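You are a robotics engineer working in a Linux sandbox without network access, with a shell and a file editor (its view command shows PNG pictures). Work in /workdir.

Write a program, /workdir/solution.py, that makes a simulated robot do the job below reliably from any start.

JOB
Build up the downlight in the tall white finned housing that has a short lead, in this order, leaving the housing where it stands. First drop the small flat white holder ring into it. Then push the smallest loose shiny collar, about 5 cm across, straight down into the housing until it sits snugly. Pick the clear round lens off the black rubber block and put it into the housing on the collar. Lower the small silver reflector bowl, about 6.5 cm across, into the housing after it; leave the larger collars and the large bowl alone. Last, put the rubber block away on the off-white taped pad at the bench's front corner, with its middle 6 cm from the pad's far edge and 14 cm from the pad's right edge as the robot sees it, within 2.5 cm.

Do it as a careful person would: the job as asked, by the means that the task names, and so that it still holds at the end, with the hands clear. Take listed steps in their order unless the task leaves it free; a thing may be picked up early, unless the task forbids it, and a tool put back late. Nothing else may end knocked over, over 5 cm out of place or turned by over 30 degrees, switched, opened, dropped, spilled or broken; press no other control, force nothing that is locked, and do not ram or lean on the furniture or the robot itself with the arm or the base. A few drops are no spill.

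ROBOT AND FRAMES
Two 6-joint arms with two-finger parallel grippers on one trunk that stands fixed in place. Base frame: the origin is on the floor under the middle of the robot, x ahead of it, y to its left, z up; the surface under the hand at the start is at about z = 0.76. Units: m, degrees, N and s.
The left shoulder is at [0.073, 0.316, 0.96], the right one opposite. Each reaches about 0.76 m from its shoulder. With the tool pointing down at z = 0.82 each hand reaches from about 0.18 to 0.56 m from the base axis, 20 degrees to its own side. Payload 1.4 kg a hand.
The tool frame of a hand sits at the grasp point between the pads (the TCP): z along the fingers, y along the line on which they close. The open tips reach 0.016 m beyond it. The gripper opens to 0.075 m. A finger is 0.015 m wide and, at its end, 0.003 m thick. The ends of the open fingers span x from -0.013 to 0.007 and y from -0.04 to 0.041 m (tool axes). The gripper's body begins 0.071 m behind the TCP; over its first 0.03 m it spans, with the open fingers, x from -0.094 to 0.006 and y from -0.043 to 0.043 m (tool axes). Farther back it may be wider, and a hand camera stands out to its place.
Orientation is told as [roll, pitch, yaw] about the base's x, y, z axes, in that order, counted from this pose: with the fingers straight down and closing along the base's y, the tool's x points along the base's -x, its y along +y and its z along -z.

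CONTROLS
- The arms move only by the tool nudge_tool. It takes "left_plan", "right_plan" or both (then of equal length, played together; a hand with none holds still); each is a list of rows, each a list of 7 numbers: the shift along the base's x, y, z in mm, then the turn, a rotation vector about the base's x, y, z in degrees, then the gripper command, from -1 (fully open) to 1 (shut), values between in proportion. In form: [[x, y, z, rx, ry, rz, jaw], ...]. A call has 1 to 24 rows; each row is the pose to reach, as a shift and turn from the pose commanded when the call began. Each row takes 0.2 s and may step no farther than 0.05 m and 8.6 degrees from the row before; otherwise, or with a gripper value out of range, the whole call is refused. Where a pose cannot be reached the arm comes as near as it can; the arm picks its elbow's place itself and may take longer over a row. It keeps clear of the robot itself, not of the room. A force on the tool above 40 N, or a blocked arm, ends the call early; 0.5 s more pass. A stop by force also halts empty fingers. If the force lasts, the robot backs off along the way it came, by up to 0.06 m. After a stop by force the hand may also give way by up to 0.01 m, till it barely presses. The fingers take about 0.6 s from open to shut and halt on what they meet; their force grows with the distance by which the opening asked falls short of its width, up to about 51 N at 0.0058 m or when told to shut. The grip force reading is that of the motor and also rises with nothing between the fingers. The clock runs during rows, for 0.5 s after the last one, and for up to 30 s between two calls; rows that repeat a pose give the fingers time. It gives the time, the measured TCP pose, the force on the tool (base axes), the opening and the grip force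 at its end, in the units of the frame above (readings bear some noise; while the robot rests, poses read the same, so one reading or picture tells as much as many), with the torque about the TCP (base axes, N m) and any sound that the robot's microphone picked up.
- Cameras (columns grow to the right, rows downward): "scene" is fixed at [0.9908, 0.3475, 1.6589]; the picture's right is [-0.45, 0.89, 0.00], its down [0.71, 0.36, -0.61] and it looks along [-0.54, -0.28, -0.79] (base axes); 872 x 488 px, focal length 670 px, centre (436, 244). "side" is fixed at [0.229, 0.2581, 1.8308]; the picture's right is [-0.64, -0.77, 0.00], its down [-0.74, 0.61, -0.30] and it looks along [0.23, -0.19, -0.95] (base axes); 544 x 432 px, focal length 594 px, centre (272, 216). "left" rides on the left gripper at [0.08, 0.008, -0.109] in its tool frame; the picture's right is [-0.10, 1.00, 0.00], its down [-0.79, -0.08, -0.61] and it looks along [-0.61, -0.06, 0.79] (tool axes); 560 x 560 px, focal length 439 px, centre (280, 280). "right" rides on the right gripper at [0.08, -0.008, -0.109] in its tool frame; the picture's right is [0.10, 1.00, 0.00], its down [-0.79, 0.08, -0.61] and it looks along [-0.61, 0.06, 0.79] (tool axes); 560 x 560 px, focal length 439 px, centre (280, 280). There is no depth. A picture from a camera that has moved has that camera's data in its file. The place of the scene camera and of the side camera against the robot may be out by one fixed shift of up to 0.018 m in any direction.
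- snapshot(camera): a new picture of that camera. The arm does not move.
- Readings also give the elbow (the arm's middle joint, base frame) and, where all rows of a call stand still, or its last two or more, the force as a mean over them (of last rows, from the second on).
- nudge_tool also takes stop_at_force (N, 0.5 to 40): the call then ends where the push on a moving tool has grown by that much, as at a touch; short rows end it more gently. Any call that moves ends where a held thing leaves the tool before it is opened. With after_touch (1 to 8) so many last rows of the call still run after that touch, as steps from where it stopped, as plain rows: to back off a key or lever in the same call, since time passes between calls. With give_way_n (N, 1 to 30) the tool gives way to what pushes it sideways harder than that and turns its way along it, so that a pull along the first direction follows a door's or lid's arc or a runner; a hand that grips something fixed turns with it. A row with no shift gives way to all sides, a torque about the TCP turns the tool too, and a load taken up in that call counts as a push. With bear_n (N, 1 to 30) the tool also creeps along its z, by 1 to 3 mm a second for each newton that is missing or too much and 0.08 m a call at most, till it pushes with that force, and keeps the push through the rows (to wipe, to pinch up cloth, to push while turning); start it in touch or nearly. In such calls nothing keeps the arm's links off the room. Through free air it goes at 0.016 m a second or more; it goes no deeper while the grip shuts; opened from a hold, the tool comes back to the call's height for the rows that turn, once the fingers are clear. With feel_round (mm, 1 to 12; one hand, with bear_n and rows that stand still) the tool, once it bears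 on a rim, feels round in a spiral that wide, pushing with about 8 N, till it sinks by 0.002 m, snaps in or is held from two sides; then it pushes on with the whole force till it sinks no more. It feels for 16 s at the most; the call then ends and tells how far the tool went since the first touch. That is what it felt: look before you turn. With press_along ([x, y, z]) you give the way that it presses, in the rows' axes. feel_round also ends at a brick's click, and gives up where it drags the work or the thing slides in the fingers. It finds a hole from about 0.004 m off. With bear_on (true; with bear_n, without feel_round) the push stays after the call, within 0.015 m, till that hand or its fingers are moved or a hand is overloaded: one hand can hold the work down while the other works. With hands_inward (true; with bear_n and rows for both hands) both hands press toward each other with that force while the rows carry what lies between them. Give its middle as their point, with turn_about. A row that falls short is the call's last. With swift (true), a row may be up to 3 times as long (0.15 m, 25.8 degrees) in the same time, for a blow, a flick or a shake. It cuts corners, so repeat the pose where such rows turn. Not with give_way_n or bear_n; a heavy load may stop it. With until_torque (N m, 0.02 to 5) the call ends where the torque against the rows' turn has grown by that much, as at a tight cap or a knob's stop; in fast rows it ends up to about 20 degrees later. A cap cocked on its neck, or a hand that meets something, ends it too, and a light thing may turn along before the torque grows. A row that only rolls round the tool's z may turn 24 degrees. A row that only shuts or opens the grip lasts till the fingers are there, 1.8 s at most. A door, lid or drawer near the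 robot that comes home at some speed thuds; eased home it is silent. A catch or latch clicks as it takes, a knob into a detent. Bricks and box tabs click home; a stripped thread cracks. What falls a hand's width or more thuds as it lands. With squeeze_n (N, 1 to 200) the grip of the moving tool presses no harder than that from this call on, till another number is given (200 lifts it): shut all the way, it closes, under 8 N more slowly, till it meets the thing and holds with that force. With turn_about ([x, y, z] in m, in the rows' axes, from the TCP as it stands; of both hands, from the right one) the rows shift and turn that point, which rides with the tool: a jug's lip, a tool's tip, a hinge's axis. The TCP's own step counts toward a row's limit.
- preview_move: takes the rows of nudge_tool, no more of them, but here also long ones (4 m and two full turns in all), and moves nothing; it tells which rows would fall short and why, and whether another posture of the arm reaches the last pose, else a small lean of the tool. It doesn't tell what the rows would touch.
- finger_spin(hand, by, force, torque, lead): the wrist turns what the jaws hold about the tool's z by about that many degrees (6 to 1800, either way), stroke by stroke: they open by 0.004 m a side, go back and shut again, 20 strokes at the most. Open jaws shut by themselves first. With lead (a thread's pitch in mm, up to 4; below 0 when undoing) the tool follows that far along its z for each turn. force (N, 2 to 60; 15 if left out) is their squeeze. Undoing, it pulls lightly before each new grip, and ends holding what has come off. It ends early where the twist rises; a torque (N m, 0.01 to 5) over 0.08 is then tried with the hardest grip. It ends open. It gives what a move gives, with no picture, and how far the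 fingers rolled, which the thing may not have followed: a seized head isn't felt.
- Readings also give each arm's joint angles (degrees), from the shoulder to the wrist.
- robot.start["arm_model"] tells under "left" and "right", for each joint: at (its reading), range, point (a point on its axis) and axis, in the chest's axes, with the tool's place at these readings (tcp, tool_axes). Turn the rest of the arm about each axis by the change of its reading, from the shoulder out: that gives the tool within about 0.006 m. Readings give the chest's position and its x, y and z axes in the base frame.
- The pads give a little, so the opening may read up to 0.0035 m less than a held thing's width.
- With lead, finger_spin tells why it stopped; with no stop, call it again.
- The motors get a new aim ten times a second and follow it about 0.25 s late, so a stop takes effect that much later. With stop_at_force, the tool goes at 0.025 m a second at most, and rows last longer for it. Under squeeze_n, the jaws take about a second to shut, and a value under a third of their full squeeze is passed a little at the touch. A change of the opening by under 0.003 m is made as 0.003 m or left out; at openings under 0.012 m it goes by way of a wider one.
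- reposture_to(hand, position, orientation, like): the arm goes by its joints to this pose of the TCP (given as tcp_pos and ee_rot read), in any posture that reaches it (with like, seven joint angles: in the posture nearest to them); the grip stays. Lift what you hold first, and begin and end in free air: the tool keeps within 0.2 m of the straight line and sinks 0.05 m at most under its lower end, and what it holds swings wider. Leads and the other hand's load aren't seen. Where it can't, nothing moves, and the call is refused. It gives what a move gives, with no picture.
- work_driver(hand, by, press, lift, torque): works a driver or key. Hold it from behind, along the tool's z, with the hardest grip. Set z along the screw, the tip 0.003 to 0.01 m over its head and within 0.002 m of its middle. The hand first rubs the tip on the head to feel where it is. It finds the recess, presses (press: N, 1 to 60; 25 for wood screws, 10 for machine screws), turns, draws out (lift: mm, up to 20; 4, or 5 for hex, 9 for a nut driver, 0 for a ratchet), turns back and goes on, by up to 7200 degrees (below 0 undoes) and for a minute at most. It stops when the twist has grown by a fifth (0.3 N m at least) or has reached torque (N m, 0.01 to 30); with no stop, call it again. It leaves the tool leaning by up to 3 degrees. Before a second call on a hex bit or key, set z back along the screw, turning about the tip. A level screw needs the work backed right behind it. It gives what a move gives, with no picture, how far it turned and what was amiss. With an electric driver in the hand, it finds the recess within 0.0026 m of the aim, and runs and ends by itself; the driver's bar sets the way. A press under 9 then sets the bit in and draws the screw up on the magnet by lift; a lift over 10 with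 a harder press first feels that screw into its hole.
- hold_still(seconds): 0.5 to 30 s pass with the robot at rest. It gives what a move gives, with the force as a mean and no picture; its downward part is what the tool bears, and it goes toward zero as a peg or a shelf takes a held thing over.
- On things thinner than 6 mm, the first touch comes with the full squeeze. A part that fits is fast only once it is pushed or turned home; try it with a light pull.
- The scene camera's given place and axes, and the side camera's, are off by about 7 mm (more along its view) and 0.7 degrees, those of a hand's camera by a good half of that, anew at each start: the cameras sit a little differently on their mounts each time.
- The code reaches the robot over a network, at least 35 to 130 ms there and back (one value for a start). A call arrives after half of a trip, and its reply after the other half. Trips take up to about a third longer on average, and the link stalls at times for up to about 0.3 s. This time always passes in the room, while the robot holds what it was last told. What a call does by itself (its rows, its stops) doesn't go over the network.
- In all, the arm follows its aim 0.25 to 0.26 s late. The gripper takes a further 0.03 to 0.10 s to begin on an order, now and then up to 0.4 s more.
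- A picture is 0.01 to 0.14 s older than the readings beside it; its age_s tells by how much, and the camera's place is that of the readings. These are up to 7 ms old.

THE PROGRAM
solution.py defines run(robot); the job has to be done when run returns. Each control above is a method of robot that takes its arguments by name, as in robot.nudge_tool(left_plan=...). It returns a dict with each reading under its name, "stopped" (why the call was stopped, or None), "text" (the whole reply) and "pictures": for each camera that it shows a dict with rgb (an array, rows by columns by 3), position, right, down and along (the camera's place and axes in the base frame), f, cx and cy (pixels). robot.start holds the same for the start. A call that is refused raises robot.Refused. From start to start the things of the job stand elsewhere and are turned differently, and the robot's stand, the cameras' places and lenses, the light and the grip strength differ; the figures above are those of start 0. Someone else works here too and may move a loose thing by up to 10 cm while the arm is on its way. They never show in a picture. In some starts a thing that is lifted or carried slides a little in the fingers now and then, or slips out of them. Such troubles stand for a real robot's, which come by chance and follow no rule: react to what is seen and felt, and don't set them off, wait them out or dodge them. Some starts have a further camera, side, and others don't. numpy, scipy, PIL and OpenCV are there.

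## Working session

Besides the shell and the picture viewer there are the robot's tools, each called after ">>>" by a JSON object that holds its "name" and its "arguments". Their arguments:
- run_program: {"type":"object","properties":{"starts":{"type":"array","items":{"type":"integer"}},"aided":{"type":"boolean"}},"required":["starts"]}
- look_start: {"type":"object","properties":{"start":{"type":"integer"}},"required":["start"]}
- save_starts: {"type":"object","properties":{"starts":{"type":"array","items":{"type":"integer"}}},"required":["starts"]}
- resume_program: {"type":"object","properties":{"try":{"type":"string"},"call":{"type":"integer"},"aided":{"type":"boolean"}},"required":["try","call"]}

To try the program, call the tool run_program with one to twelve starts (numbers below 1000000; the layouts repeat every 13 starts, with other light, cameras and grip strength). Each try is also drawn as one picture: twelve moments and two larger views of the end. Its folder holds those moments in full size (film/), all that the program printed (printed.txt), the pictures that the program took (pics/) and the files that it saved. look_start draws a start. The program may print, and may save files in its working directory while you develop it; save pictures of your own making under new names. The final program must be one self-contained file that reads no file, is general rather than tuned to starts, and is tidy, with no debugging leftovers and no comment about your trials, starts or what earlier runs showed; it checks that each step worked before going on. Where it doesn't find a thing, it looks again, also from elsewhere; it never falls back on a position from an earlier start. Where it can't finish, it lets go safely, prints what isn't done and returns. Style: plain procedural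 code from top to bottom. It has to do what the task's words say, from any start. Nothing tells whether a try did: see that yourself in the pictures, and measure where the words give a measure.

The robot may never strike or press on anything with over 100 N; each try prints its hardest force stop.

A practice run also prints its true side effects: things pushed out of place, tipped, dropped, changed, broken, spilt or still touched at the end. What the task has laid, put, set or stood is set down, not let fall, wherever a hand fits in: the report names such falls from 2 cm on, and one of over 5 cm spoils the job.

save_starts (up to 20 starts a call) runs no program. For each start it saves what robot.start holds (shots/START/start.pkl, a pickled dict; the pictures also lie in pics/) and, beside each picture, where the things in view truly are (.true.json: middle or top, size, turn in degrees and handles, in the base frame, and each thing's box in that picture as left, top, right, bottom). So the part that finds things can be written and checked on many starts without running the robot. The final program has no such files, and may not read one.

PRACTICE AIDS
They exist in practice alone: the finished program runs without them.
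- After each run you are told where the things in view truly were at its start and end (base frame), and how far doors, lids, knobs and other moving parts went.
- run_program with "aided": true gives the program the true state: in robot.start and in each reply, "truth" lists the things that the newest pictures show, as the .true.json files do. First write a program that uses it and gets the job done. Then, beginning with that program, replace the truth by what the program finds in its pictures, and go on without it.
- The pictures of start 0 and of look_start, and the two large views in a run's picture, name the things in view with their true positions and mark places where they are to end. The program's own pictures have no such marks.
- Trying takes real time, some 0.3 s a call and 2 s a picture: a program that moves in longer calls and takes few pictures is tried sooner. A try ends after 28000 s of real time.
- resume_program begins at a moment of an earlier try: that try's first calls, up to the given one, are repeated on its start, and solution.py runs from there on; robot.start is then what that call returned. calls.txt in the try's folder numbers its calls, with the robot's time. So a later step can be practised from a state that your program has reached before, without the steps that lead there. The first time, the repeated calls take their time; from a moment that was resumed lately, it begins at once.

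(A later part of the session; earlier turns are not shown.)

```bash
cd /workdir; cat dev/p4.py | head -420
```

```text
# ---------------------------------------------------------------- finding things

def fixed_views(site):
    """New pictures from the fixed cameras, shifted to agree with what the hand has measured."""
    views = {}
    for camera, shift in site["shifts"].items():
        views[camera] = as_view(site["robot"].snapshot(camera=camera)["pictures"][camera])
        views[camera]["position"] += shift
    return views


def levels(name):
    """The heights at which the top of a loose thing can be."""
    top = BENCH + THINGS[name]["height"]
    return [top + BLOCK[2], top] if name == "lens" else [top]


def sightings(view, name, low, high):
    """Places between two corners where a loose thing seems to stand, as (score, place), the best first."""
    hits = [hit for top in levels(name) for hit in search(view, name, top, low, high)]
    if name == "block":
        # Much else is as dark as the block, so its outline has to decide.
        depth, tilt = (0.016, 1.5) if "tcp" in view else (0.0, 0.01)
        fits = [measure_standing(view, name, place, 0.015, depth, tilt) for _, place in hits[:8]]
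        hits = [(fit["quality"], fit["top"]) for fit in fits if fit["quality"] > 0.55]
    return sorted(hits, key=lambda hit: -hit[0])


def survey(site, views):
    """Lists where each thing still on the bench may be, the likeliest place first, and notes the clear cases."""
    places, taken = {}, []
    for name in site["loose"]:
        hits = [hit for view in views for hit in sightings(view, name, *WORK_AREA)]
        places[name] = []
        for score, place in sorted(hits, key=lambda hit: -hit[0]):
            near = min(level_distance(place, site[side]["shoulder"]) for side in site["hands"][name]) < REACH
            if near and all(level_distance(place, other) > 0.035 for other in places[name] + taken):
                if score > 0.8 and not places[name]:
                    taken.append(place)
                    if name not in site["places"] or level_distance(place, site["places"][name]) > 0.025:
                        site["places"][name] = place
                places[name].append(place)
    return places


def confirm(arm, view, name, guess, span, level=True, enough=0.62):
    """Measures a standing thing from the hand. As it stands level, its seeming tilt tells how the hand leans."""
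    found = measure_standing(view, name, guess, span, tilt=4.0 if level else 1.5)
    correction = turn(-found["tilt"])
    found["top"] = view["tcp"] + correction @ (found["top"] - view["tcp"])
    # A larger thing of the same shape fits too, but seems to float above the bench.
    floating = min(abs(found["top"][2] - top) for top in levels(name)) / np.linalg.norm(found["top"] - view["position"])
    if found["quality"] < (0.75 if name == "block" else enough) or floating > 0.17:
        return None
    if level:
        arm["lean"] = correction @ arm["lean"]
    return found


def bench_view(arm):
    """The hand's picture without what it holds."""
    view = hand_view(arm)
    if not arm["calibrated"] and view["gap"] > 0.05 and not arm["load"]:
        arm["calibrated"] = calibrate_mount(arm, view)
        view = hand_view(arm) if arm["calibrated"] else view
    return hide(view, arm["load"]["name"], load_top(arm)) if arm["load"] else view


def locate(arm, site, name):
    """Finds a thing on the bench, moving the hand to one outlook after another till it shows. None if it doesn't."""
    for outlook in OUTLOOKS:
        if outlook:
            with suppress(arm["robot"].Refused):
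                look_at(arm, arm["shoulder"] * FLAT + turn([0, 0, outlook[0] * arm["inward"]]) @ [outlook[1], 0, BENCH + 0.1])
        views = list(fixed_views(site).values()) + ([bench_view(arm)] if outlook else [])
        for place in survey(site, views)[name][:2]:
            if level_distance(place, arm["shoulder"]) > REACH:
                continue
            with suppress(arm["robot"].Refused):
                look_at(arm, place)
            view = bench_view(arm)
            hits = sightings(view, name, np.maximum(place[:2] - 0.17, WORK_AREA[0]), place[:2] + 0.17)
            for guess, span in [(near, 0.006) for _, near in hits[:2]] + [(place, 0.035)]:
                found = confirm(arm, view, name, guess, span, level=name == "housing")
                if found:
                    site["places"][name] = found["top"]
                    return found
    return None


def register(site, housing):
    """Shifts the fixed cameras so that they see the housing where the hand has measured it."""
    for camera, view in fixed_views(site).items():
        hits = search(view, "housing", levels("housing")[0], housing[:2] - 0.11, housing[:2] + 0.11)
        if hits and level_distance(hits[0][1], housing) < 0.05:
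            site["shifts"][camera] = site["shifts"][camera] + (housing - hits[0][1]) * FLAT


# ---------------------------------------------------------------- picking up and setting down

def grip_attitude(arm, site, name, top, yaw, tilt, swings):
    """The attitude nearest to the wished one that the arm reaches and that keeps the hand off the other things."""
    depth, gap = THINGS[name]["grip"][:2]
    others = [(site["places"][other], THINGS[other]["radius"]) for other in site["loose"]
              if other != name and other in site["places"]]
    options = []
    for swing in swings:
        for change in (0, -6, 6, -12, 12, 18):
            rotation = attitude(yaw + swing, tilt + change)
            points = top - depth * UP + hand_points(gap, rotation)
            room = min([np.maximum(np.hypot(*(points - place).T[:2]) - radius, points[:, 2] - place[2] - 0.008).min()
                        for place, radius in others] + [1.0])
            options.append((abs(swing) / 30 + abs(change) / 4 + max(0, 0.012 - room) * 800, rotation))
    for _, rotation in sorted(options, key=lambda option: option[0]):
        if inverse(arm, top + 0.036 * UP, rotation)[1] and inverse(arm, top - depth * UP, rotation)[1]:
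            return rotation
    raise RuntimeError(f"the {name} is out of reach")


def holds(arm, name):
    return abs(reading(arm, "finger_gap") - THINGS[name]["grip"][3]) < 0.0027


def load_top(arm):
    tip, rotation = tip_pose(arm)
    return tip + rotation @ arm["load"]["offset"]


def see_load(arm, view, enough=0.4):
    """Measures how the held thing sits in the fingers: its top and its axis, both in the hand's frame."""
    load, (tip, rotation) = arm["load"], tip_pose(arm)
    if not holds(arm, load["name"]):
        raise RuntimeError(f"the {load['name']} is no longer in the fingers")
    found = measure_held(view, load["name"], load_top(arm), rotation @ load["axis"], enough)
    if found["quality"] < 0.3:
        raise RuntimeError(f"the {load['name']} sits badly in the fingers")
    if load["name"] == "ring":
        # Taken off the bench, it sits at the very ends of the fingers. If it seems higher, it is farther along the sight.
        sight = found["top"] - view["position"]
        found["top"] = found["top"] + sight * min(0.0, tip[2] + 0.004 - found["top"][2]) / sight[2]
    load.update(offset=rotation.T @ (found["top"] - tip), axis=rotation.T @ turn(found["tilt"]) @ UP)


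def take(arm, site, name, found, tilt):
    """Picks a thing up, looking at it anew at each stage of the way down, and checks that it came along."""
    depth, entry, grip, held = THINGS[name]["grip"]
    top, yaw, swings = found["top"], bearing(arm, found["top"]), (0, 20, -20, 40, -40, 65, -65, 90, -90)
    tilt = max(tilt, least_tilt(arm, top))
    if name == "block" or name == "lens" and top[2] > BENCH + BLOCK[2] / 2 + 0.003:
        if name == "lens":
            found = measure_standing(hide(bench_view(arm), "lens", top), "block", top - 0.003 * UP, 0.016, 0.004, 1.0)
        yaw, swings = yaw + (found["yaw"] - yaw + 90) % 180 - 90, (0, 12, -12)
    rotation = grip_attitude(arm, site, name, top, yaw, tilt, swings)
    ahead, wedge = THINGS[name].get("ahead", 0.0) * np.cross(rotation[:, 1], UP), rotation @ attitude(0, -UPRIGHT) @ UP
    set_gap(arm, max(entry, 0.052))
    travel(arm, top + 0.036 * UP, rotation)
    for height, allowed in ((0.011, 0.025), (-depth, 0.012)):
        found = confirm(arm, bench_view(arm), name, top, 0.025)
        if not found or level_distance(found["top"], top) > allowed or not arm["calibrated"]:
            raise RuntimeError(f"the {name} is not to be seen under the hand")
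        top = found["top"]
        if entry < 0.052 and height > 0:
            set_gap(arm, entry)
        tip = top + ahead + height * wedge / wedge[2]
        move(arm, tip, rotation)
        settle(arm, tip, 0.002, tries=3)
    set_gap(arm, grip, squeeze_n=THINGS[name]["squeeze"])
    for _ in range(3):
        # The reflector is held from inside. The fingers taper, so their opening tells if they are deep enough to hold it firmly.
        shallow = reading(arm, "finger_gap") - held
        if name == "reflector" and 0.0015 < abs(shallow) < 0.007:
            tip = tip * FLAT + (tip_pose(arm)[0][2] - shallow) * UP
            set_gap(arm, entry)
            trim(arm, tip - tip_pose(arm)[0])
            set_gap(arm, grip)
    if not holds(arm, name):
        set_gap(arm, entry)
        raise RuntimeError(f"the fingers missed the {name}")
    tip, facing = tip_pose(arm)
    arm["load"] = dict(name=name, offset=facing.T @ (top - tip), axis=facing.T @ UP, origin=top, rotation=facing, tilt=tilt)
    move(arm, tip + 0.02 * UP, rotation)
    see_load(arm, hand_view(arm), enough=1.0)


def release(arm, gap):
    """Lets the load go. Fingers that jam against a wall close again and, if they still hold it, open a little higher."""
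    held = reading(arm, "finger_gap")
    for _ in range(4):
        set_gap(arm, gap)
        if reading(arm, "finger_gap") < min(gap - 0.0008, held + 0.006):
            set_gap(arm, held - 0.004)
        if abs(reading(arm, "finger_gap") - held) > 0.002:
            arm["load"] = None
            return
        trim(arm, 0.003 * UP)
    raise RuntimeError(f"the fingers would not let go of the {arm['load']['name']}")


def set_down(arm, top, rotation):
    load = arm["load"]
    travel(arm, top + 0.04 * UP - rotation @ load["offset"], rotation)
    see_load(arm, hand_view(arm))
    tip = top - rotation @ load["offset"]
    move(arm, tip + 0.015 * UP, rotation)
    settle(arm, tip + 0.015 * UP, 0.002, tries=2)
    touch_down(arm, tip[2] - 0.03)
    release(arm, THINGS[load["name"]]["grip"][1])
    rise(arm)


def let_go(arm):
    """Frees the hand after a mishap: what it still holds goes back to where it was taken from."""
    load = arm["load"]
    for _ in range(8):
        # Fingers that have lost their load take a while to shut.
        gap = reading(arm, "finger_gap")
        arm["reply"] = arm["robot"].hold_still(seconds=1.0)
        if abs(reading(arm, "finger_gap") - gap) < 0.0006:
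            break
    try:
        if load and abs(reading(arm, "finger_gap") - THINGS[load["name"]]["grip"][2]) > 0.0015:
            tip = load["origin"] - load["rotation"] @ load["offset"]
            if level_distance(tip, tip_pose(arm)[0]) > 0.012 or tip_pose(arm)[0][2] > tip[2] + 0.05:
                travel(arm, tip + 0.04 * UP, load["rotation"])
            touch_down(arm, tip[2] + 0.002)
            release(arm, THINGS[load["name"]]["grip"][1])
    except (RuntimeError, arm["robot"].Refused) as trouble:
        print("while setting it back:", trouble)
    arm["load"] = None
    for _ in range(3):
        with suppress(RuntimeError, arm["robot"].Refused):
            rise(arm)
            set_gap(arm, FULL_GAP)
            return


# ---------------------------------------------------------------- the housing

def depth_that_fits(gap, rotation, aside, room):
    """How far under the rim the fingertips can go, aside of its middle, while the widening fingers keep some room."""
    points = hand_points(gap, rotation) + aside * FLAT
    radii = np.hypot(*points.T[:2])
    return points[(radii > MOUTH - room) & (radii < THINGS["housing"]["radius"] + 0.008), 2].min()


def waist(arm):
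    """Where the held part is widest: the middle of its lowest circle."""
    load = arm["load"]
    return load_top(arm) + min(height for _, height, _ in THINGS[load["name"]]["circles"]) * tip_pose(arm)[1] @ load["axis"]


def see_rim(arm, site, view, span):
    """Measures the housing's rim anew. Returns whether it showed."""
    found = confirm(arm, view, "housing", site["places"]["housing"], span, enough=0.5)
    if found:
        site["places"]["housing"] = found["top"]
    return bool(found)


def line_up(arm, site, aside, within, dip=0):
    """Brings the held part just over the housing's mouth: centred but for aside, and level but for a dip away from aside."""
    load, rotation = arm["load"], None
    height, dipped = THINGS[load["name"]]["height"], turn(dip * np.cross(aside, UP) / (np.linalg.norm(aside) + 1e-9))
    hover = height + THINGS[load["name"]]["radius"] * np.radians(dip) + 0.006
    for _ in range(12):
        if rotation is None:
            rim = site["places"]["housing"]
            rotation = usual = dipped @ attitude(bearing(arm, rim), least_tilt(arm, rim, load["tilt"] + dip) - dip)
            travel(arm, rim + (hover + 0.01) * UP - rotation @ load["offset"], rotation)
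        view = hand_view(arm)
        see_load(arm, view)
        if not see_rim(arm, site, hide(view, load["name"], load_top(arm)), 0.02):
            if not locate(arm, site, "housing"):
                raise RuntimeError("the housing is not to be seen")
            rotation = None
            continue
        (tip, facing), rim = tip_pose(arm), site["places"]["housing"]
        righting = turn_onto(facing @ load["axis"], dipped @ UP)
        miss = (rim + aside - waist(arm)) * FLAT + (rim[2] + hover - load_top(arm)[2]) * UP
        righted, askew = turn(righting) @ facing, np.linalg.norm(righting) / (2 if height < 0.01 else 1)
        if askew > 4 and np.linalg.norm(turn_between(usual, righted)) < 25 and inverse(arm, tip + 0.01 * UP, righted)[1]:
            rotation = righted
            move(arm, rim + (hover + 0.004) * UP - rotation @ load["offset"], rotation)
        elif askew > 8:
            raise RuntimeError(f"the {load['name']} hangs askew")
        elif np.linalg.norm(miss) > 0.012:
            move(arm, tip + miss, rotation)
        elif not -0.005 < miss[2] < 0.003:
            trim(arm, miss)
        elif np.hypot(*miss[:2]) > within:
            trim(arm, miss * FLAT)
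        else:
            return
    raise RuntimeError(f"the {load['name']} would not line up with the housing")


def sink_loose(arm, site, aside):
    """Takes a part with play down to its seat, or as far as the fingers fit, and centres it there by the camera."""
    load, (tip, rotation) = arm["load"], tip_pose(arm)
    thing, offset = THINGS[load["name"]], rotation @ load["offset"]
    depth = min(thing["seat"] + offset[2], depth_that_fits(thing["loosen"], rotation, aside - offset, 0.002))
    move(arm, tip * FLAT + (site["places"]["housing"][2] - depth + 0.003) * UP, rotation)
    for attempt in range(9):
        if not see_rim(arm, site, hand_view(arm), 0.008):
            return False
        rim = site["places"]["housing"]
        miss, above = (rim + aside - waist(arm)) * FLAT, tip_pose(arm)[0][2] - rim[2] + depth
        if abs(above - 0.001) > 0.003 + 0.0005 * attempt:
            trim(arm, miss - above * UP)
        elif np.linalg.norm(miss) > 0.001 + 0.0002 * attempt:
            trim(arm, miss)
        else:
            return True
    return False


def sink_close(arm, site, aside):
    """Takes a part that barely fits down to its seat. Returns whether it got there.

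    Its low edge dips into the mouth and is drawn back against the wall, which centres it. Then it is levelled.
    """
    load, rim = arm["load"], site["places"]["housing"]
    for _ in range(3):
        if waist(arm)[2] > rim[2] + 0.0075:
            trim(arm, rim + 0.0065 * UP + aside - waist(arm))
    trim(arm, (rim - 0.004 * aside / np.linalg.norm(aside) - waist(arm)) * FLAT)
    for _ in range(2):
        if waist(arm)[2] > rim[2] - 0.007:
            trim(arm, (rim[2] - 0.011 - waist(arm)[2]) * UP)
    if waist(arm)[2] > rim[2] - 0.007:
        return False
    facing = tip_pose(arm)[1]
    level = turn(turn_onto(facing @ load["axis"], UP)) @ facing
    seat = rim - THINGS[load["name"]]["seat"] * UP - level @ load["offset"]
    move(arm, seat + 0.014 * UP, level)
    trim(arm, seat + 0.002 * UP - tip_pose(arm)[0])
    touch_down(arm, seat[2] - 0.006)
    return tip_pose(arm)[0][2] < seat[2] + 0.006


def put_in(arm, site, name):
    """Takes the held part down into the housing, lets it go there and draws the fingers out."""
    for swerve in SWERVES:
        if name == "reflector":
            aside = 0.0025 * turn([0, 0, bearing(arm, site["places"]["housing"]) + swerve])[:, 0]
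            line_up(arm, site, aside, 0.0015, DIP)
            sunk = sink_close(arm, site, aside)
        else:
            line_up(arm, site, np.zeros(3), 0.0025)
            sunk = sink_loose(arm, site, clipped(site["aside"], 0.006 if name == "collar" else 0.002))
        if not holds(arm, name):
            raise RuntimeError(f"the {name} is no longer in the fingers")
        if sunk:
            if name == "lens":
                # It has to land softly to stay on the collar's narrow top.
                (tip, rotation), rim = tip_pose(arm), site["places"]["housing"]
                touch_down(arm, rim[2] + 0.002 - depth_that_fits(THINGS[name]["loosen"], rotation, tip - rim, 0.0))
            release(arm, THINGS[name]["loosen"])
            if name in ("ring", "collar"):
                set_gap(arm, 0.0)
                if reading(arm, "finger_gap") > 0.01:
                    set_gap(arm, THINGS[name]["loosen"])
            rise(arm, site["places"]["housing"][2] + 0.015)
            return
    raise RuntimeError(f"the {name} would not go into the housing")


def reach_in(arm, site, aside, depth):
    """Brings the shut fingertips just over a place in the housing, and returns that place."""
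    rim = site["places"]["housing"]
    rotation = attitude(bearing(arm, rim), least_tilt(arm, rim))
    set_gap(arm, 0.0)
    travel(arm, rim + 0.012 * UP, rotation)
    for height, span in ((0.008, 0.02), (0.003, 0.008)):
        if not see_rim(arm, site, hand_view(arm), span):
            raise RuntimeError("the housing is not to be seen")
        place = site["places"]["housing"] + aside - depth * UP
        if height > 0.005:
            move(arm, place + height * UP, rotation)
        settle(arm, place + height * UP, 0.0015, tries=3)
    return place


def press_collar(arm, site, aside):
    """Pushes the collar straight down with the shut fingertips, as long as they stay on its top."""
    top = reach_in(arm, site, aside, THINGS["collar"]["seat"])
    for force in PUSHES:
        push_down(arm, force)
        if level_distance(tip_pose(arm)[0], top) > 0.009:
            break
    relax(arm)
    rise(arm, site["places"]["housing"][2] + 0.015)


def centre_ring(arm, site, aside):
    """Draws the ring to the middle by its hole. This deep, the fingers nearly fill the mouth and can't go far aside."""
    rim, depth = site["places"]["housing"], THINGS["ring"]["seat"]
    middle = turn([0, 0, bearing(arm, rim)])[:, 0] * depth * np.radians(least_tilt(arm, rim) - UPRIGHT)
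    start = middle + clipped(aside - middle, 0.007)
    touch_down(arm, reach_in(arm, site, start, depth)[2] - 0.008)
    tip, rotation = tip_pose(arm)
    end = middle - clipped(0.3 * aside + middle, 0.007)
    move(arm, tip + end - start + 0.0005 * UP, rotation)
    rise(arm, site["places"]["housing"][2] + 0.015)


def centre_collar(arm, site, aside):
    """Drags the collar to the middle, with the shut fingertips resting on its top."""
    reach_in(arm, site, aside, THINGS["collar"]["seat"])
    push_down(arm, PUSHES[0])
    goal = tip_pose(arm)[0] - 0.8 * aside
    for _ in range(5):
        miss = (goal - tip_pose(arm)[0]) * FLAT
        if -miss @ aside < 0.001 * np.linalg.norm(aside):
            break
        trim(arm, clipped(miss, 0.005))
    relax(arm)
    rise(arm, site["places"]["housing"][2] + 0.015)
```

```bash
cd /workdir; sed -n '420,700p' dev/p4.py
```

```text
def look_inside(arm, site, name):
    """Looks down into the housing. Returns how far off the middle the part lies there, or None if it doesn't."""
    for _ in range(2):
        look_at(arm, site["places"]["housing"], into=True)
        view = hand_view(arm)
        housing = measure_standing(view, "housing", site["places"]["housing"], 0.035)
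        if housing["quality"] > 0.5:
            return measure_inside(view, housing, name)
        if not locate(arm, site, "housing"):
            break
    raise RuntimeError("the housing is not to be seen")


def build_in(arm, site, name):
    """Gets one part onto its seat, looking into the housing after each step for what is still to do."""
    pressed, drags = False, 0
    for attempt in range(TRIES):
        try:
            aside = look_inside(arm, site, name) if attempt else None
            if aside is None:
                found = locate(arm, site, name)
                if not found:
                    return False
                tilt = max(least_tilt(arm, site["places"]["housing"]), least_tilt(arm, found["top"]))
                take(arm, site, name, found, tilt)
                site["places"].pop(name)
                put_in(arm, site, name)
            elif not pressed and drags < 2 and np.linalg.norm(aside) > THINGS[name].get("astray", np.inf):
                drags += 1
                (centre_ring if name == "ring" else centre_collar)(arm, site, aside)
            elif name == "collar" and not pressed:
                press_collar(arm, site, aside)
                pressed = True
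            else:
                site["aside"] = aside
                site["loose"].remove(name)
                return True
        except (RuntimeError, arm["robot"].Refused) as trouble:
            print(f"{name}: {trouble}")
            let_go(arm)
    return False


# ---------------------------------------------------------------- the block

def block_and_goal(views):
    """The block's place and its goal on the pad, as the mean over the pictures that show both. None for what doesn't show."""
    goals, pairs = [], []
    for view in views:
        goal = pad_goal(view)
        if goal is None:
            continue
        goals.append(goal)
        # Nothing else on the pad is dark, so less of the block has to show there.
        hits = [place for score, place in sightings(view, "block", *WORK_AREA)
                if score > 0.75 or level_distance(place, goal) < 0.04]
        if hits:
            pairs.append((hits[0], goal))
    if pairs:
        return np.mean(pairs, 0)
    return None, np.mean(goals, 0) if goals else None


def look_at_pad(site):
    """Looks with the fixed cameras. If the pad doesn't show, the right arm makes way and the left hand looks too."""
    left, right = site["left"], site["right"]
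    block, goal = block_and_goal(fixed_views(site).values())
    if goal is not None:
        return block, goal
    rest(right, joint_angles(right)[0])
    travel(left, left["shoulder"] * FLAT + turn([0, 0, -55]) @ [0.38, 0, BENCH + 0.25], attitude(-55, 20))
    view = bench_view(left)
    rest(left, -30)
    return block_and_goal([view, *fixed_views(site).values()])


def put_block_away(site):
    """Carries the block to the pad, measures where it has come to lie and moves it again till that is right."""
    left, right = site["left"], site["right"]
    site["loose"].append("block")
    rest(left, -30)
    for _ in range(TRIES):
        block, goal = look_at_pad(site)
        if goal is None:
            return False
        if block is not None and level_distance(block, goal) < 0.015:
            return True
        arm, shoulder = (left, -30) if least_tilt(left, goal) < 42 else (right, 40)
        try:
            if arm is right and joint_angles(arm)[0] < 20:
                rest(arm, joint_angles(arm)[0])
                rest(arm, shoulder)
            found = locate(arm, site, "block")
            if not found or block is None and level_distance(found["top"], goal) < 0.015:
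                rest(arm, shoulder)
                return bool(found)
            tilt = max(least_tilt(arm, goal), least_tilt(arm, found["top"]))
            take(arm, site, "block", found, tilt)
            origin = arm["load"]["origin"]
            if block is None or level_distance(origin, block) > 0.03:
                block = origin * FLAT + levels("block")[0] * UP
            set_down(arm, goal + origin - block + BLOCK[2] * UP, attitude(bearing(arm, goal), tilt))
        except (RuntimeError, arm["robot"].Refused) as trouble:
            print(f"block: {trouble}")
            let_go(arm)
        rest(arm, shoulder)
    return False


# ---------------------------------------------------------------- the job

def run(robot):
    left, right = new_arm(robot, "left"), new_arm(robot, "right")
    left["inward"], right["inward"] = -1, 1
    site = dict(robot=robot, left=left, right=right, places={}, aside=np.zeros(3),
                loose=["housing", "ring", "reflector", "lens", "collar"],
                hands={name: ["left", "right"] if name == "block" else ["left"] for name in THINGS},
                shifts={camera: np.zeros(3) for camera in ("scene", "side") if camera in robot.start["pictures"]})
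    to_do = PARTS + ["block"]
    try:
        if tip_pose(right)[0][1] > -0.25:
            rest(right, joint_angles(right)[0])
        housing = locate(left, site, "housing")
        if housing:
            register(site, housing["top"])
            while to_do and (put_block_away(site) if to_do[0] == "block" else build_in(left, site, to_do[0])):
                to_do.pop(0)
    except (RuntimeError, ValueError, robot.Refused) as trouble:
        print("stopped:", trouble)
    if to_do:
        for arm in (left, right):
            if arm["load"] or arm is left:
                let_go(arm)
        print("not done:", ", ".join(to_do))
    else:
        print("done")
```

```bash
cd /workdir; cat dev/p3.py
```

```text
# ---------------------------------------------------------------- pictures

def as_view(picture):
    grey = cv2.GaussianBlur(np.asarray(picture["rgb"], np.float32).mean(2), (0, 0), 0.8)
    return dict(grey=grey, slopes=np.gradient(grey)[::-1], free=np.ones(grey.shape, np.uint8), f=picture["f"],
                centre=np.array([picture["cx"], picture["cy"]]) - 0.5, position=np.array(picture["position"], float),
                axes=np.array([picture["right"], picture["down"], picture["along"]], float))


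def project(view, points):
    local = (points - view["position"]) @ view["axes"].T
    return view["centre"] + view["f"] * local[..., :2] / np.maximum(local[..., 2:], 1e-3)


def sample(image, pixels):
    return map_coordinates(image, [pixels[..., 1], pixels[..., 0]], order=1, mode="constant")


def cover(view, points, margin=5):
    """Marks the part of the picture that the hull of the points takes up as hidden."""
    hull = cv2.convexHull(np.clip(project(view, points), -3000, 3000).astype(np.int32))
    cv2.fillConvexPoly(view["free"], hull, 0)
    cv2.polylines(view["free"], [hull], True, 0, 2 * margin)


def hide(view, name, top):
    """Returns the view without what the thing takes up in it."""
    view, thing = dict(view, free=view["free"].copy()), THINGS[name]
    cover(view, np.vstack([top + (thing["radius"] + 0.0015) * ring_of(16) - drop * UP for drop in (0, thing["height"])]), 2)
    return view


def hand_view(arm):
    """A picture from the hand, with the camera's pose corrected and the gripper masked."""
    view = as_view(arm["robot"].snapshot(camera=arm["side"])["pictures"][arm["side"]])
    position, rotation = view["position"] + view["axes"].T @ arm["camera"][0], view["axes"].T @ arm["camera"][1]
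    tool = arm["lean"] @ rotation @ TOOL_DOWN
    view["position"] = position + arm["lean"] @ (view["position"] - position) + tool @ arm["mount"]
    view["axes"] = view["axes"] @ arm["lean"].T
    view.update(tcp=position, tool=tool, gap=float(reading(arm, "finger_gap")))
    for side in (-1, 1):
        for k in range(len(FINGER) - 1):
            cover(view, position + finger_corners(FINGER[k:k + 2], view["gap"], side) @ tool.T)
    cover(view, position + box([-0.094, 0.007], [-0.07, 0.07], [-0.052, -0.1]) @ tool.T)
    return view


def normals(view, points, tangents, outward):
    pixels = project(view, points)
    along = project(view, points + 1e-4 * tangents) - pixels
    across = np.stack([along[:, 1], -along[:, 0]], 1) / (np.linalg.norm(along, axis=1)[:, None] + 1e-12)
    side = np.sum(across * (project(view, points + 1e-4 * outward) - pixels), 1)
    return pixels, across * np.sign(side)[:, None]


def nearest_edges(view, pixels, across, polarity, reach):
    """Looks along each normal for the nearest edge that runs the right way. Returns the edges and their strength."""
    offsets = np.arange(-reach - 0.25, reach + 0.3, 0.25)
    places = pixels[:, None] + offsets[:, None] * across[:, None]
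    x, y = (sample(slope, places) for slope in view["slopes"])
    slope, skew = x * across[:, :1] + y * across[:, 1:], np.abs(x * across[:, 1:] - y * across[:, :1])
    slope = np.where(polarity[:, None] == 0, np.abs(slope), slope * polarity[:, None])
    before, peak, after = slope[:, :-2], slope[:, 1:-1], slope[:, 2:]
    strength = peak * (peak >= before) * (peak > after) * (skew[:, 1:-1] < 0.4 * peak)
    best = np.arange(len(pixels)), np.argmax(np.sqrt(np.clip(strength, 0, 12)) * np.exp(-(offsets[1:-1] / reach) ** 2), 1)
    fine = 0.5 * (before - after)[best] / np.minimum((before - 2 * peak + after)[best], -1e-6)
    return pixels + (offsets[1:-1][best[1]] + 0.25 * np.clip(fine, -1, 1))[:, None] * across, strength[best]


def fit_edges(view, outline, guess, spread, reaches, slack=1.0):
    """Fits outline(values) -> (points, tangents, outward, polarity, visible) to the picture's edges.

    The rows of spread are the likely errors of the guess.
    Returns the values and the share of the visible outline that lies on an edge.
    """
    values, used = np.array(guess, float), np.zeros(len(spread))
    for reach in reaches:
        points, tangents, outward, polarity, visible = outline(values)
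        pixels, across = normals(view, points, tangents, outward)
        seen = visible & (sample(view["free"], pixels) > 0)
        edges, strength = nearest_edges(view, pixels, across, polarity, reach)
        weight, scale = seen * np.clip(strength / 4 - 0.25, 0, 1), max(0.35, reach / 5)
        slopes = np.array([np.sum((project(view, outline(values + 0.01 * step)[0]) - pixels) * across, 1)
                           for step in spread]).T / 0.01
        miss, change = np.sum((pixels - edges) * across, 1), np.zeros(len(spread))
        for _ in range(5):
            robust = weight / (1 + ((miss + slopes @ change) / scale) ** 2) / (3 * scale) ** 2
            change = np.linalg.solve(slopes.T @ (slopes * robust[:, None]) + np.eye(len(spread)),
                                     -slopes.T @ (robust * miss) - used)
        values, used = values + change @ spread, used + change
    good = seen & (strength > 2) & (np.abs(miss + slopes @ change) < slack)
    return values, good.sum() / max(seen.sum(), 0.4 * visible.sum(), 1)


def best_fit(view, outline, starts, shifts, spread):
    """Tries each start of an outline at every shift, and fits the few that match the picture's edges best."""
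    x, y = view["slopes"]
    steep = np.hypot(x, y) + 1e-3
    strong, disc = np.clip(steep / 3 - 0.33, 0, 1) * view["free"], cv2.getStructuringElement(cv2.MORPH_ELLIPSE, (5, 5))
    facing = np.array([cv2.dilate(strong * np.clip(((x * a + y * b) / steep - 0.87) / 0.1, 0, 1), disc)
                       for a, b, _ in ring_of(16).tolist()])
    matches = []
    for start in starts:
        points, tangents, outward, polarity, visible = outline(start)
        keep = np.flatnonzero(visible)[::2]
        across = normals(view, points, tangents, outward)[1][keep] * np.where(polarity[keep] < 0, -1, 1)[:, None]
        way = np.round(np.arctan2(across[:, 1], across[:, 0]) * 8 / np.pi).astype(int) % 16
        pixels = np.clip(np.round(project(view, points[keep] + shifts[:, None])), 0, np.array(x.shape[::-1]) - 1).astype(int)
        scores = np.maximum(*(facing[k, pixels[..., 1], pixels[..., 0]]
                              for k in (way, (way + 8 * (polarity[keep] == 0)) % 16))).mean(1)
        matches += [(scores[k], np.r_[start[:3] + shifts[k], start[3:]]) for k in np.argsort(-scores)[:3]]
    starts = [start for _, start in sorted(matches, key=lambda match: -match[0])[:8]] + starts[:1]
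    return max((fit_edges(view, outline, start, spread, (5, 4, 3, 2, 2)) for start in starts), key=lambda fit: fit[1])


def calibrate_mount(arm, view):
    """Finds where the hand's camera sits from the outline of the open fingers."""
    rows = []
    for side in (-1, 1):
        corners = np.array([(-0.019, 0, -0.004), (0.001, 0, 0.016), (0.007, 0, 0.016), (0.007, 0.0025, 0.016),
                            (0.007, 0.0066, -0.004)])
        corners = (corners + [0, view["gap"] / 2, 0]) * [1, side, 1]
        outward = [(0, -side, 0), (0, -side, 0), (0, 0, 1), (0, side, 0)]
        for a, b, out, count in zip(corners, corners[1:], outward, (14, 4, 4, 14)):
            rows += [(a + (b - a) * (k + 0.5) / count, (b - a) / np.linalg.norm(b - a), out) for k in range(count)]
    points, tangents, outward = (np.array(column) @ view["tool"].T for column in zip(*rows))
    ones = np.ones(len(points))

    def outline(shift):
        return view["tcp"] + points + shift, tangents, outward, ones, ones > 0

    view = dict(view, free=np.ones_like(view["free"]))
    side = np.arange(-12, 13) * 0.001
    shift, quality = best_fit(view, outline, [np.zeros(3)], box(side, side, side[::3]) @ view["axes"], 0.01 * np.eye(3))
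    if quality > 0.6:
        arm["mount"] = arm["mount"] - view["tool"].T @ shift
    return quality > 0.6


def round_outline(view, thing, circles):
    """The circles of a round thing as a function of (place, tilt about x and y, unused yaw)."""
    spokes = ring_of(72)
    local = np.vstack([radius * spokes + height * UP for radius, height, _ in circles])
    outward = np.vstack([spokes] * len(circles))
    tangents = np.cross(UP, outward)
    polarity = np.repeat([circle[2] for circle in circles], len(spokes))

    def outline(values):
        rotation = turn([values[3], values[4], 0])
        points = values[:3] + local @ rotation.T
        rays, visible = (view["position"] - points) @ rotation, np.ones(len(local), bool)
        for height, radius in thing.get("solid", []):
            passing = local + rays * ((height - local[:, 2]) / rays[:, 2])[:, None]
            visible &= (height <= local[:, 2]) | (np.hypot(*passing.T[:2]) > radius + 0.001)
        return points, tangents @ rotation.T, outward @ rotation.T, polarity, visible

    return outline


def block_outline(view):
    """The silhouette of the block as a function of (place, tilt about x and y, yaw)."""
    rows = []
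    for along, first, second in (np.roll(np.eye(3), k, 0) for k in range(3)):
        for a, b in ((first, second), (first, -second), (-first, second), (-first, -second)):
            rows += [((a + b + share * along) * (BLOCK - 0.001) / 2 - BLOCK * UP / 2, along, a, b)
                     for share in np.linspace(-0.85, 0.85, int(along @ BLOCK / 0.0025))]
    columns = [np.array(column) for column in zip(*rows)]

    def outline(values):
        rotation = turn([values[3], values[4], 0]) @ turn([0, 0, values[5]])
        local, tangents, a, b = (column @ rotation.T for column in columns)
        rays = view["position"] - values[:3] - local
        return values[:3] + local, tangents, a + b, np.ones(len(a)), np.sum(rays * a, 1) * np.sum(rays * b, 1) < 0

    return outline


def outlines_of(view, name):
    if name == "block":
        return [block_outline(view)]
    thing = THINGS[name]
    return [round_outline(view, thing, thing[face]) for face in ("circles", "underside") if face in thing]


def best_of(fits):
    """The best fit of a thing: its place, its tilt, its yaw and how much of its outline fits."""
    values, quality = max(fits, key=lambda fit: fit[1])
    return dict(top=values[:3], tilt=np.r_[values[3:5], 0], yaw=values[5], quality=quality)


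def measure_standing(view, name, guess, span, depth=0.016, tilt=3.0):
    """Fits a thing that stands about level, within span of a guess across the line of sight and depth in height."""
    distance = np.linalg.norm(guess - view["position"])
    sight, pitch = (guess - view["position"]) / distance, 3.5 * distance / view["f"]
    steep = min(sight[2], -0.3)
    side, along = (np.arange(-round(extent / step), round(extent / step) + 1) * step
                   for extent, step in ((span, pitch), (-depth / steep, 0.008)))
    level = view["axes"][:2] - np.outer(view["axes"][:2, 2] / steep, sight)
    shifts = box(side, side, along) @ np.vstack([level, sight])
    starts = [np.r_[guess, 0, 0, yaw] for yaw in (range(-90, 90, 6) if name == "block" else [0])]
    spread = np.diag([0.02, 0.02, max(depth, 0.0003), tilt, tilt, 10])
    return best_of(best_fit(view, outline, starts, shifts, spread) for outline in outlines_of(view, name))


def measure_inside(view, housing, name):
    """Fits a part on its seat, as seen through the housing's mouth. Returns how far off the middle it lies, or None."""
    upright, mouth = turn(housing["tilt"]), np.zeros_like(view["free"])
    cv2.fillConvexPoly(mouth, project(view, housing["top"] + MOUTH * ring_of(36) @ upright.T).astype(np.int32), 1)
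    view, seat = dict(view, free=view["free"] & mouth), housing["top"] - THINGS[name]["seat"] * upright @ UP
    if name == "reflector":
        # Its outline is much like the lens's, but its light side covers the dark gap round the collar.
        part = measure_standing(view, name, seat, 0.005, depth=0.001, tilt=2.0)
        bands = (project(view, housing["top"] - 0.02 * UP + radius * ring_of(72)) for radius in (0.027, 0.0335))
        inner, outer = (np.median(sample(view["grey"], band)[sample(view["free"], band) > 0]) for band in bands)
        there = inner > outer
    else:
        part = measure_standing(view, name, seat, 0.016 if name == "ring" else 0.012, depth=0.004)
        there = part["quality"] > (0.7 if name == "lens" else 0.45)
    if there and name == "collar":
        # The bare ring has edges that pass for the collar's.
        ring = housing["top"] - THINGS["ring"]["seat"] * upright @ UP
        there = measure_standing(view, "ring", ring, 0.016, depth=0.004)["quality"] < 0.66
    return upright.T @ (part["top"] - seat) * FLAT if there else None


def measure_held(view, name, guess, axis, enough):
    """Fits a thing in the fingers. Unless enough of it fits as before, it has shifted with the pads or slid down them."""
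    closing, outlines = view["tool"][:, 1], outlines_of(view, name)
    before = np.r_[guess, turn_onto(UP, axis)[:2], np.degrees(np.arctan2(-closing[0], closing[1]))]
    still = np.diag([1e-4, 1e-4, 1e-4, 0.2, 0.2, 3])
    found = best_of((before, fit_edges(view, outline, before, still, (2, 2), 1.5)[1]) for outline in outlines)
    if found["quality"] > enough:
        return found
    # Too little of the smaller parts shows to tell their distance from the camera, so they keep their place outward.
    ways, spread = np.array([closing, UP, np.cross(closing, UP)]), np.diag([0.002, 0.002, 0.002, 1.5, 1.5, 3.0])
    spread[:3, :3] = ways * [[0.002], [0.002], [0.002 if name in ("reflector", "block") else 0.00015]]
    shifts = box(np.arange(-3, 4), np.arange(-6, 4), [0]) @ ways * 0.001
    return best_of(best_fit(view, outline, [before], shifts, spread) for outline in outlines)


def top_view(view, image, low, size, height, cell):
    """The picture as seen from straight above, for things at the given height."""
    x, y = np.mgrid[:size[0], :size[1]] * cell
    pixels = project(view, np.stack([x + low[0], y + low[1], np.full(x.shape, height)], -1)).astype(np.float32)
    return cv2.remap(image, pixels[..., 0], pixels[..., 1], cv2.INTER_LINEAR)


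def search(view, name, top, low, high, cell=0.0015):
    """Places between two corners where the picture looks like the thing, as (score, place), the best first."""
    size, layers, total = tuple(int(n) for n in (np.subtract(high, low) / cell)), {}, 0
    fineness = cell * view["f"] / (view["position"][2] - top)
    grey = cv2.GaussianBlur(view["grey"], (0, 0), max(0.1, 0.3 * fineness))
    for cue, radius, height, width, weight in THINGS[name]["looks"]:
        if height not in layers:
            light = cv2.GaussianBlur(np.log(top_view(view, grey, low, size, top + height, cell) + 15), (0, 0), 0.6)
            free = cv2.erode(top_view(view, view["free"], low, size, top + height, cell), np.ones((5, 5)))
            dark = np.minimum((cv2.morphologyEx(light, cv2.MORPH_CLOSE, np.ones((47, 47))) - light) / 0.4, 1)
            layers[height] = dark, np.array(np.gradient(light)), free.astype(np.float32)
        dark, slopes, free = layers[height]
        half = int((radius + 3 * width) / cell) + 2
        spokes = np.mgrid[-half:half + 1, -half:half + 1].astype(np.float32)
        length = np.maximum(np.hypot(*spokes), 1e-3)
        band = np.exp(-0.5 * ((length * cell - radius) / width) ** 2)
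        band /= band.sum()
        steep = np.hypot(*slopes)
        pairs = dict(edge=zip(slopes / np.maximum(steep, 0.05), band * spokes / length),
                     busy=[(np.minimum(steep / 0.08, 1), band)], dark=[(dark, band)])[cue]
        share = cv2.filter2D(free, -1, band, borderType=cv2.BORDER_CONSTANT)
        value = sum(cv2.filter2D(image * free, -1, kernel, borderType=cv2.BORDER_CONSTANT) for image, kernel in pairs)
        total = total + np.where(share > 0.35, weight * value / np.maximum(share, 0.7 if cue == "edge" else 0.1), -9)
    peaks = np.argwhere((total == maximum_filter(total, 25)) & (total > 0.45))
    return sorted(((float(total[tuple(peak)]), np.r_[low + peak * cell, top]) for peak in peaks), key=lambda p: -p[0])


def pad_goal(view):
    """Where the block belongs as this picture has it, from the pad's far and right edges; None if they don't show."""
    low, size, cell = np.array([0.05, -0.65]), (190, 250), 0.004
    free = top_view(view, view["free"], low, size, PAD_TOP, cell).astype(np.float32)
    light = np.log(top_view(view, view["grey"], low, size, PAD_TOP, cell) + 15)
    light = np.clip(light - np.median(light[free > 0]), -0.1, 0.5) * free
    grid, matches = np.moveaxis(np.mgrid[-60:61, -60:61] * cell, 0, -1), []
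    for yaw in range(-30, 31, 5):
        beyond = (np.abs(grid @ turn([0, 0, yaw])[:2, :2]) - PAD / 2).max(-1)
        inner, outer = (beyond < 0) & (beyond > -0.04), (beyond > 0) & (beyond < 0.03)
        score = cv2.filter2D(light, -1, (inner / inner.sum() - outer / outer.sum()).astype(np.float32))
        matches.append((score.max(), *(low + cell * np.array(np.unravel_index(score.argmax(), size))), yaw))
    score, *guess = max(matches)
    shares = np.linspace(-0.9, 0.9, 50)[:, None]
    outward = np.repeat([[1.0, 0, 0], [0, -1.0, 0], [0, 1.0, 0]], len(shares), 0)
    tangents = np.cross(UP, outward)
    unit = outward + np.vstack([shares] * 3) * tangents

    def outline(values):
        rotation = turn([0, 0, values[2]])
        points = np.r_[values[:2], PAD_TOP] + unit * np.r_[PAD[0], values[3], 0] / 2 @ rotation.T
        return points, tangents @ rotation.T, outward @ rotation.T, -np.ones(len(unit)), np.ones(len(unit), bool)

    values, quality = fit_edges(view, outline, np.r_[guess, PAD[1]], np.diag([0.02, 0.02, 5, 0.015]), (8, 6, 4, 3, 2), 1.5)
    if score < 0.12 or quality < 0.45:
        return None
    return np.r_[values[:2], PAD_TOP] + turn([0, 0, values[2]]) @ ([PAD[0] / 2, -values[3] / 2, 0] + FROM_PAD_EDGES)
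```

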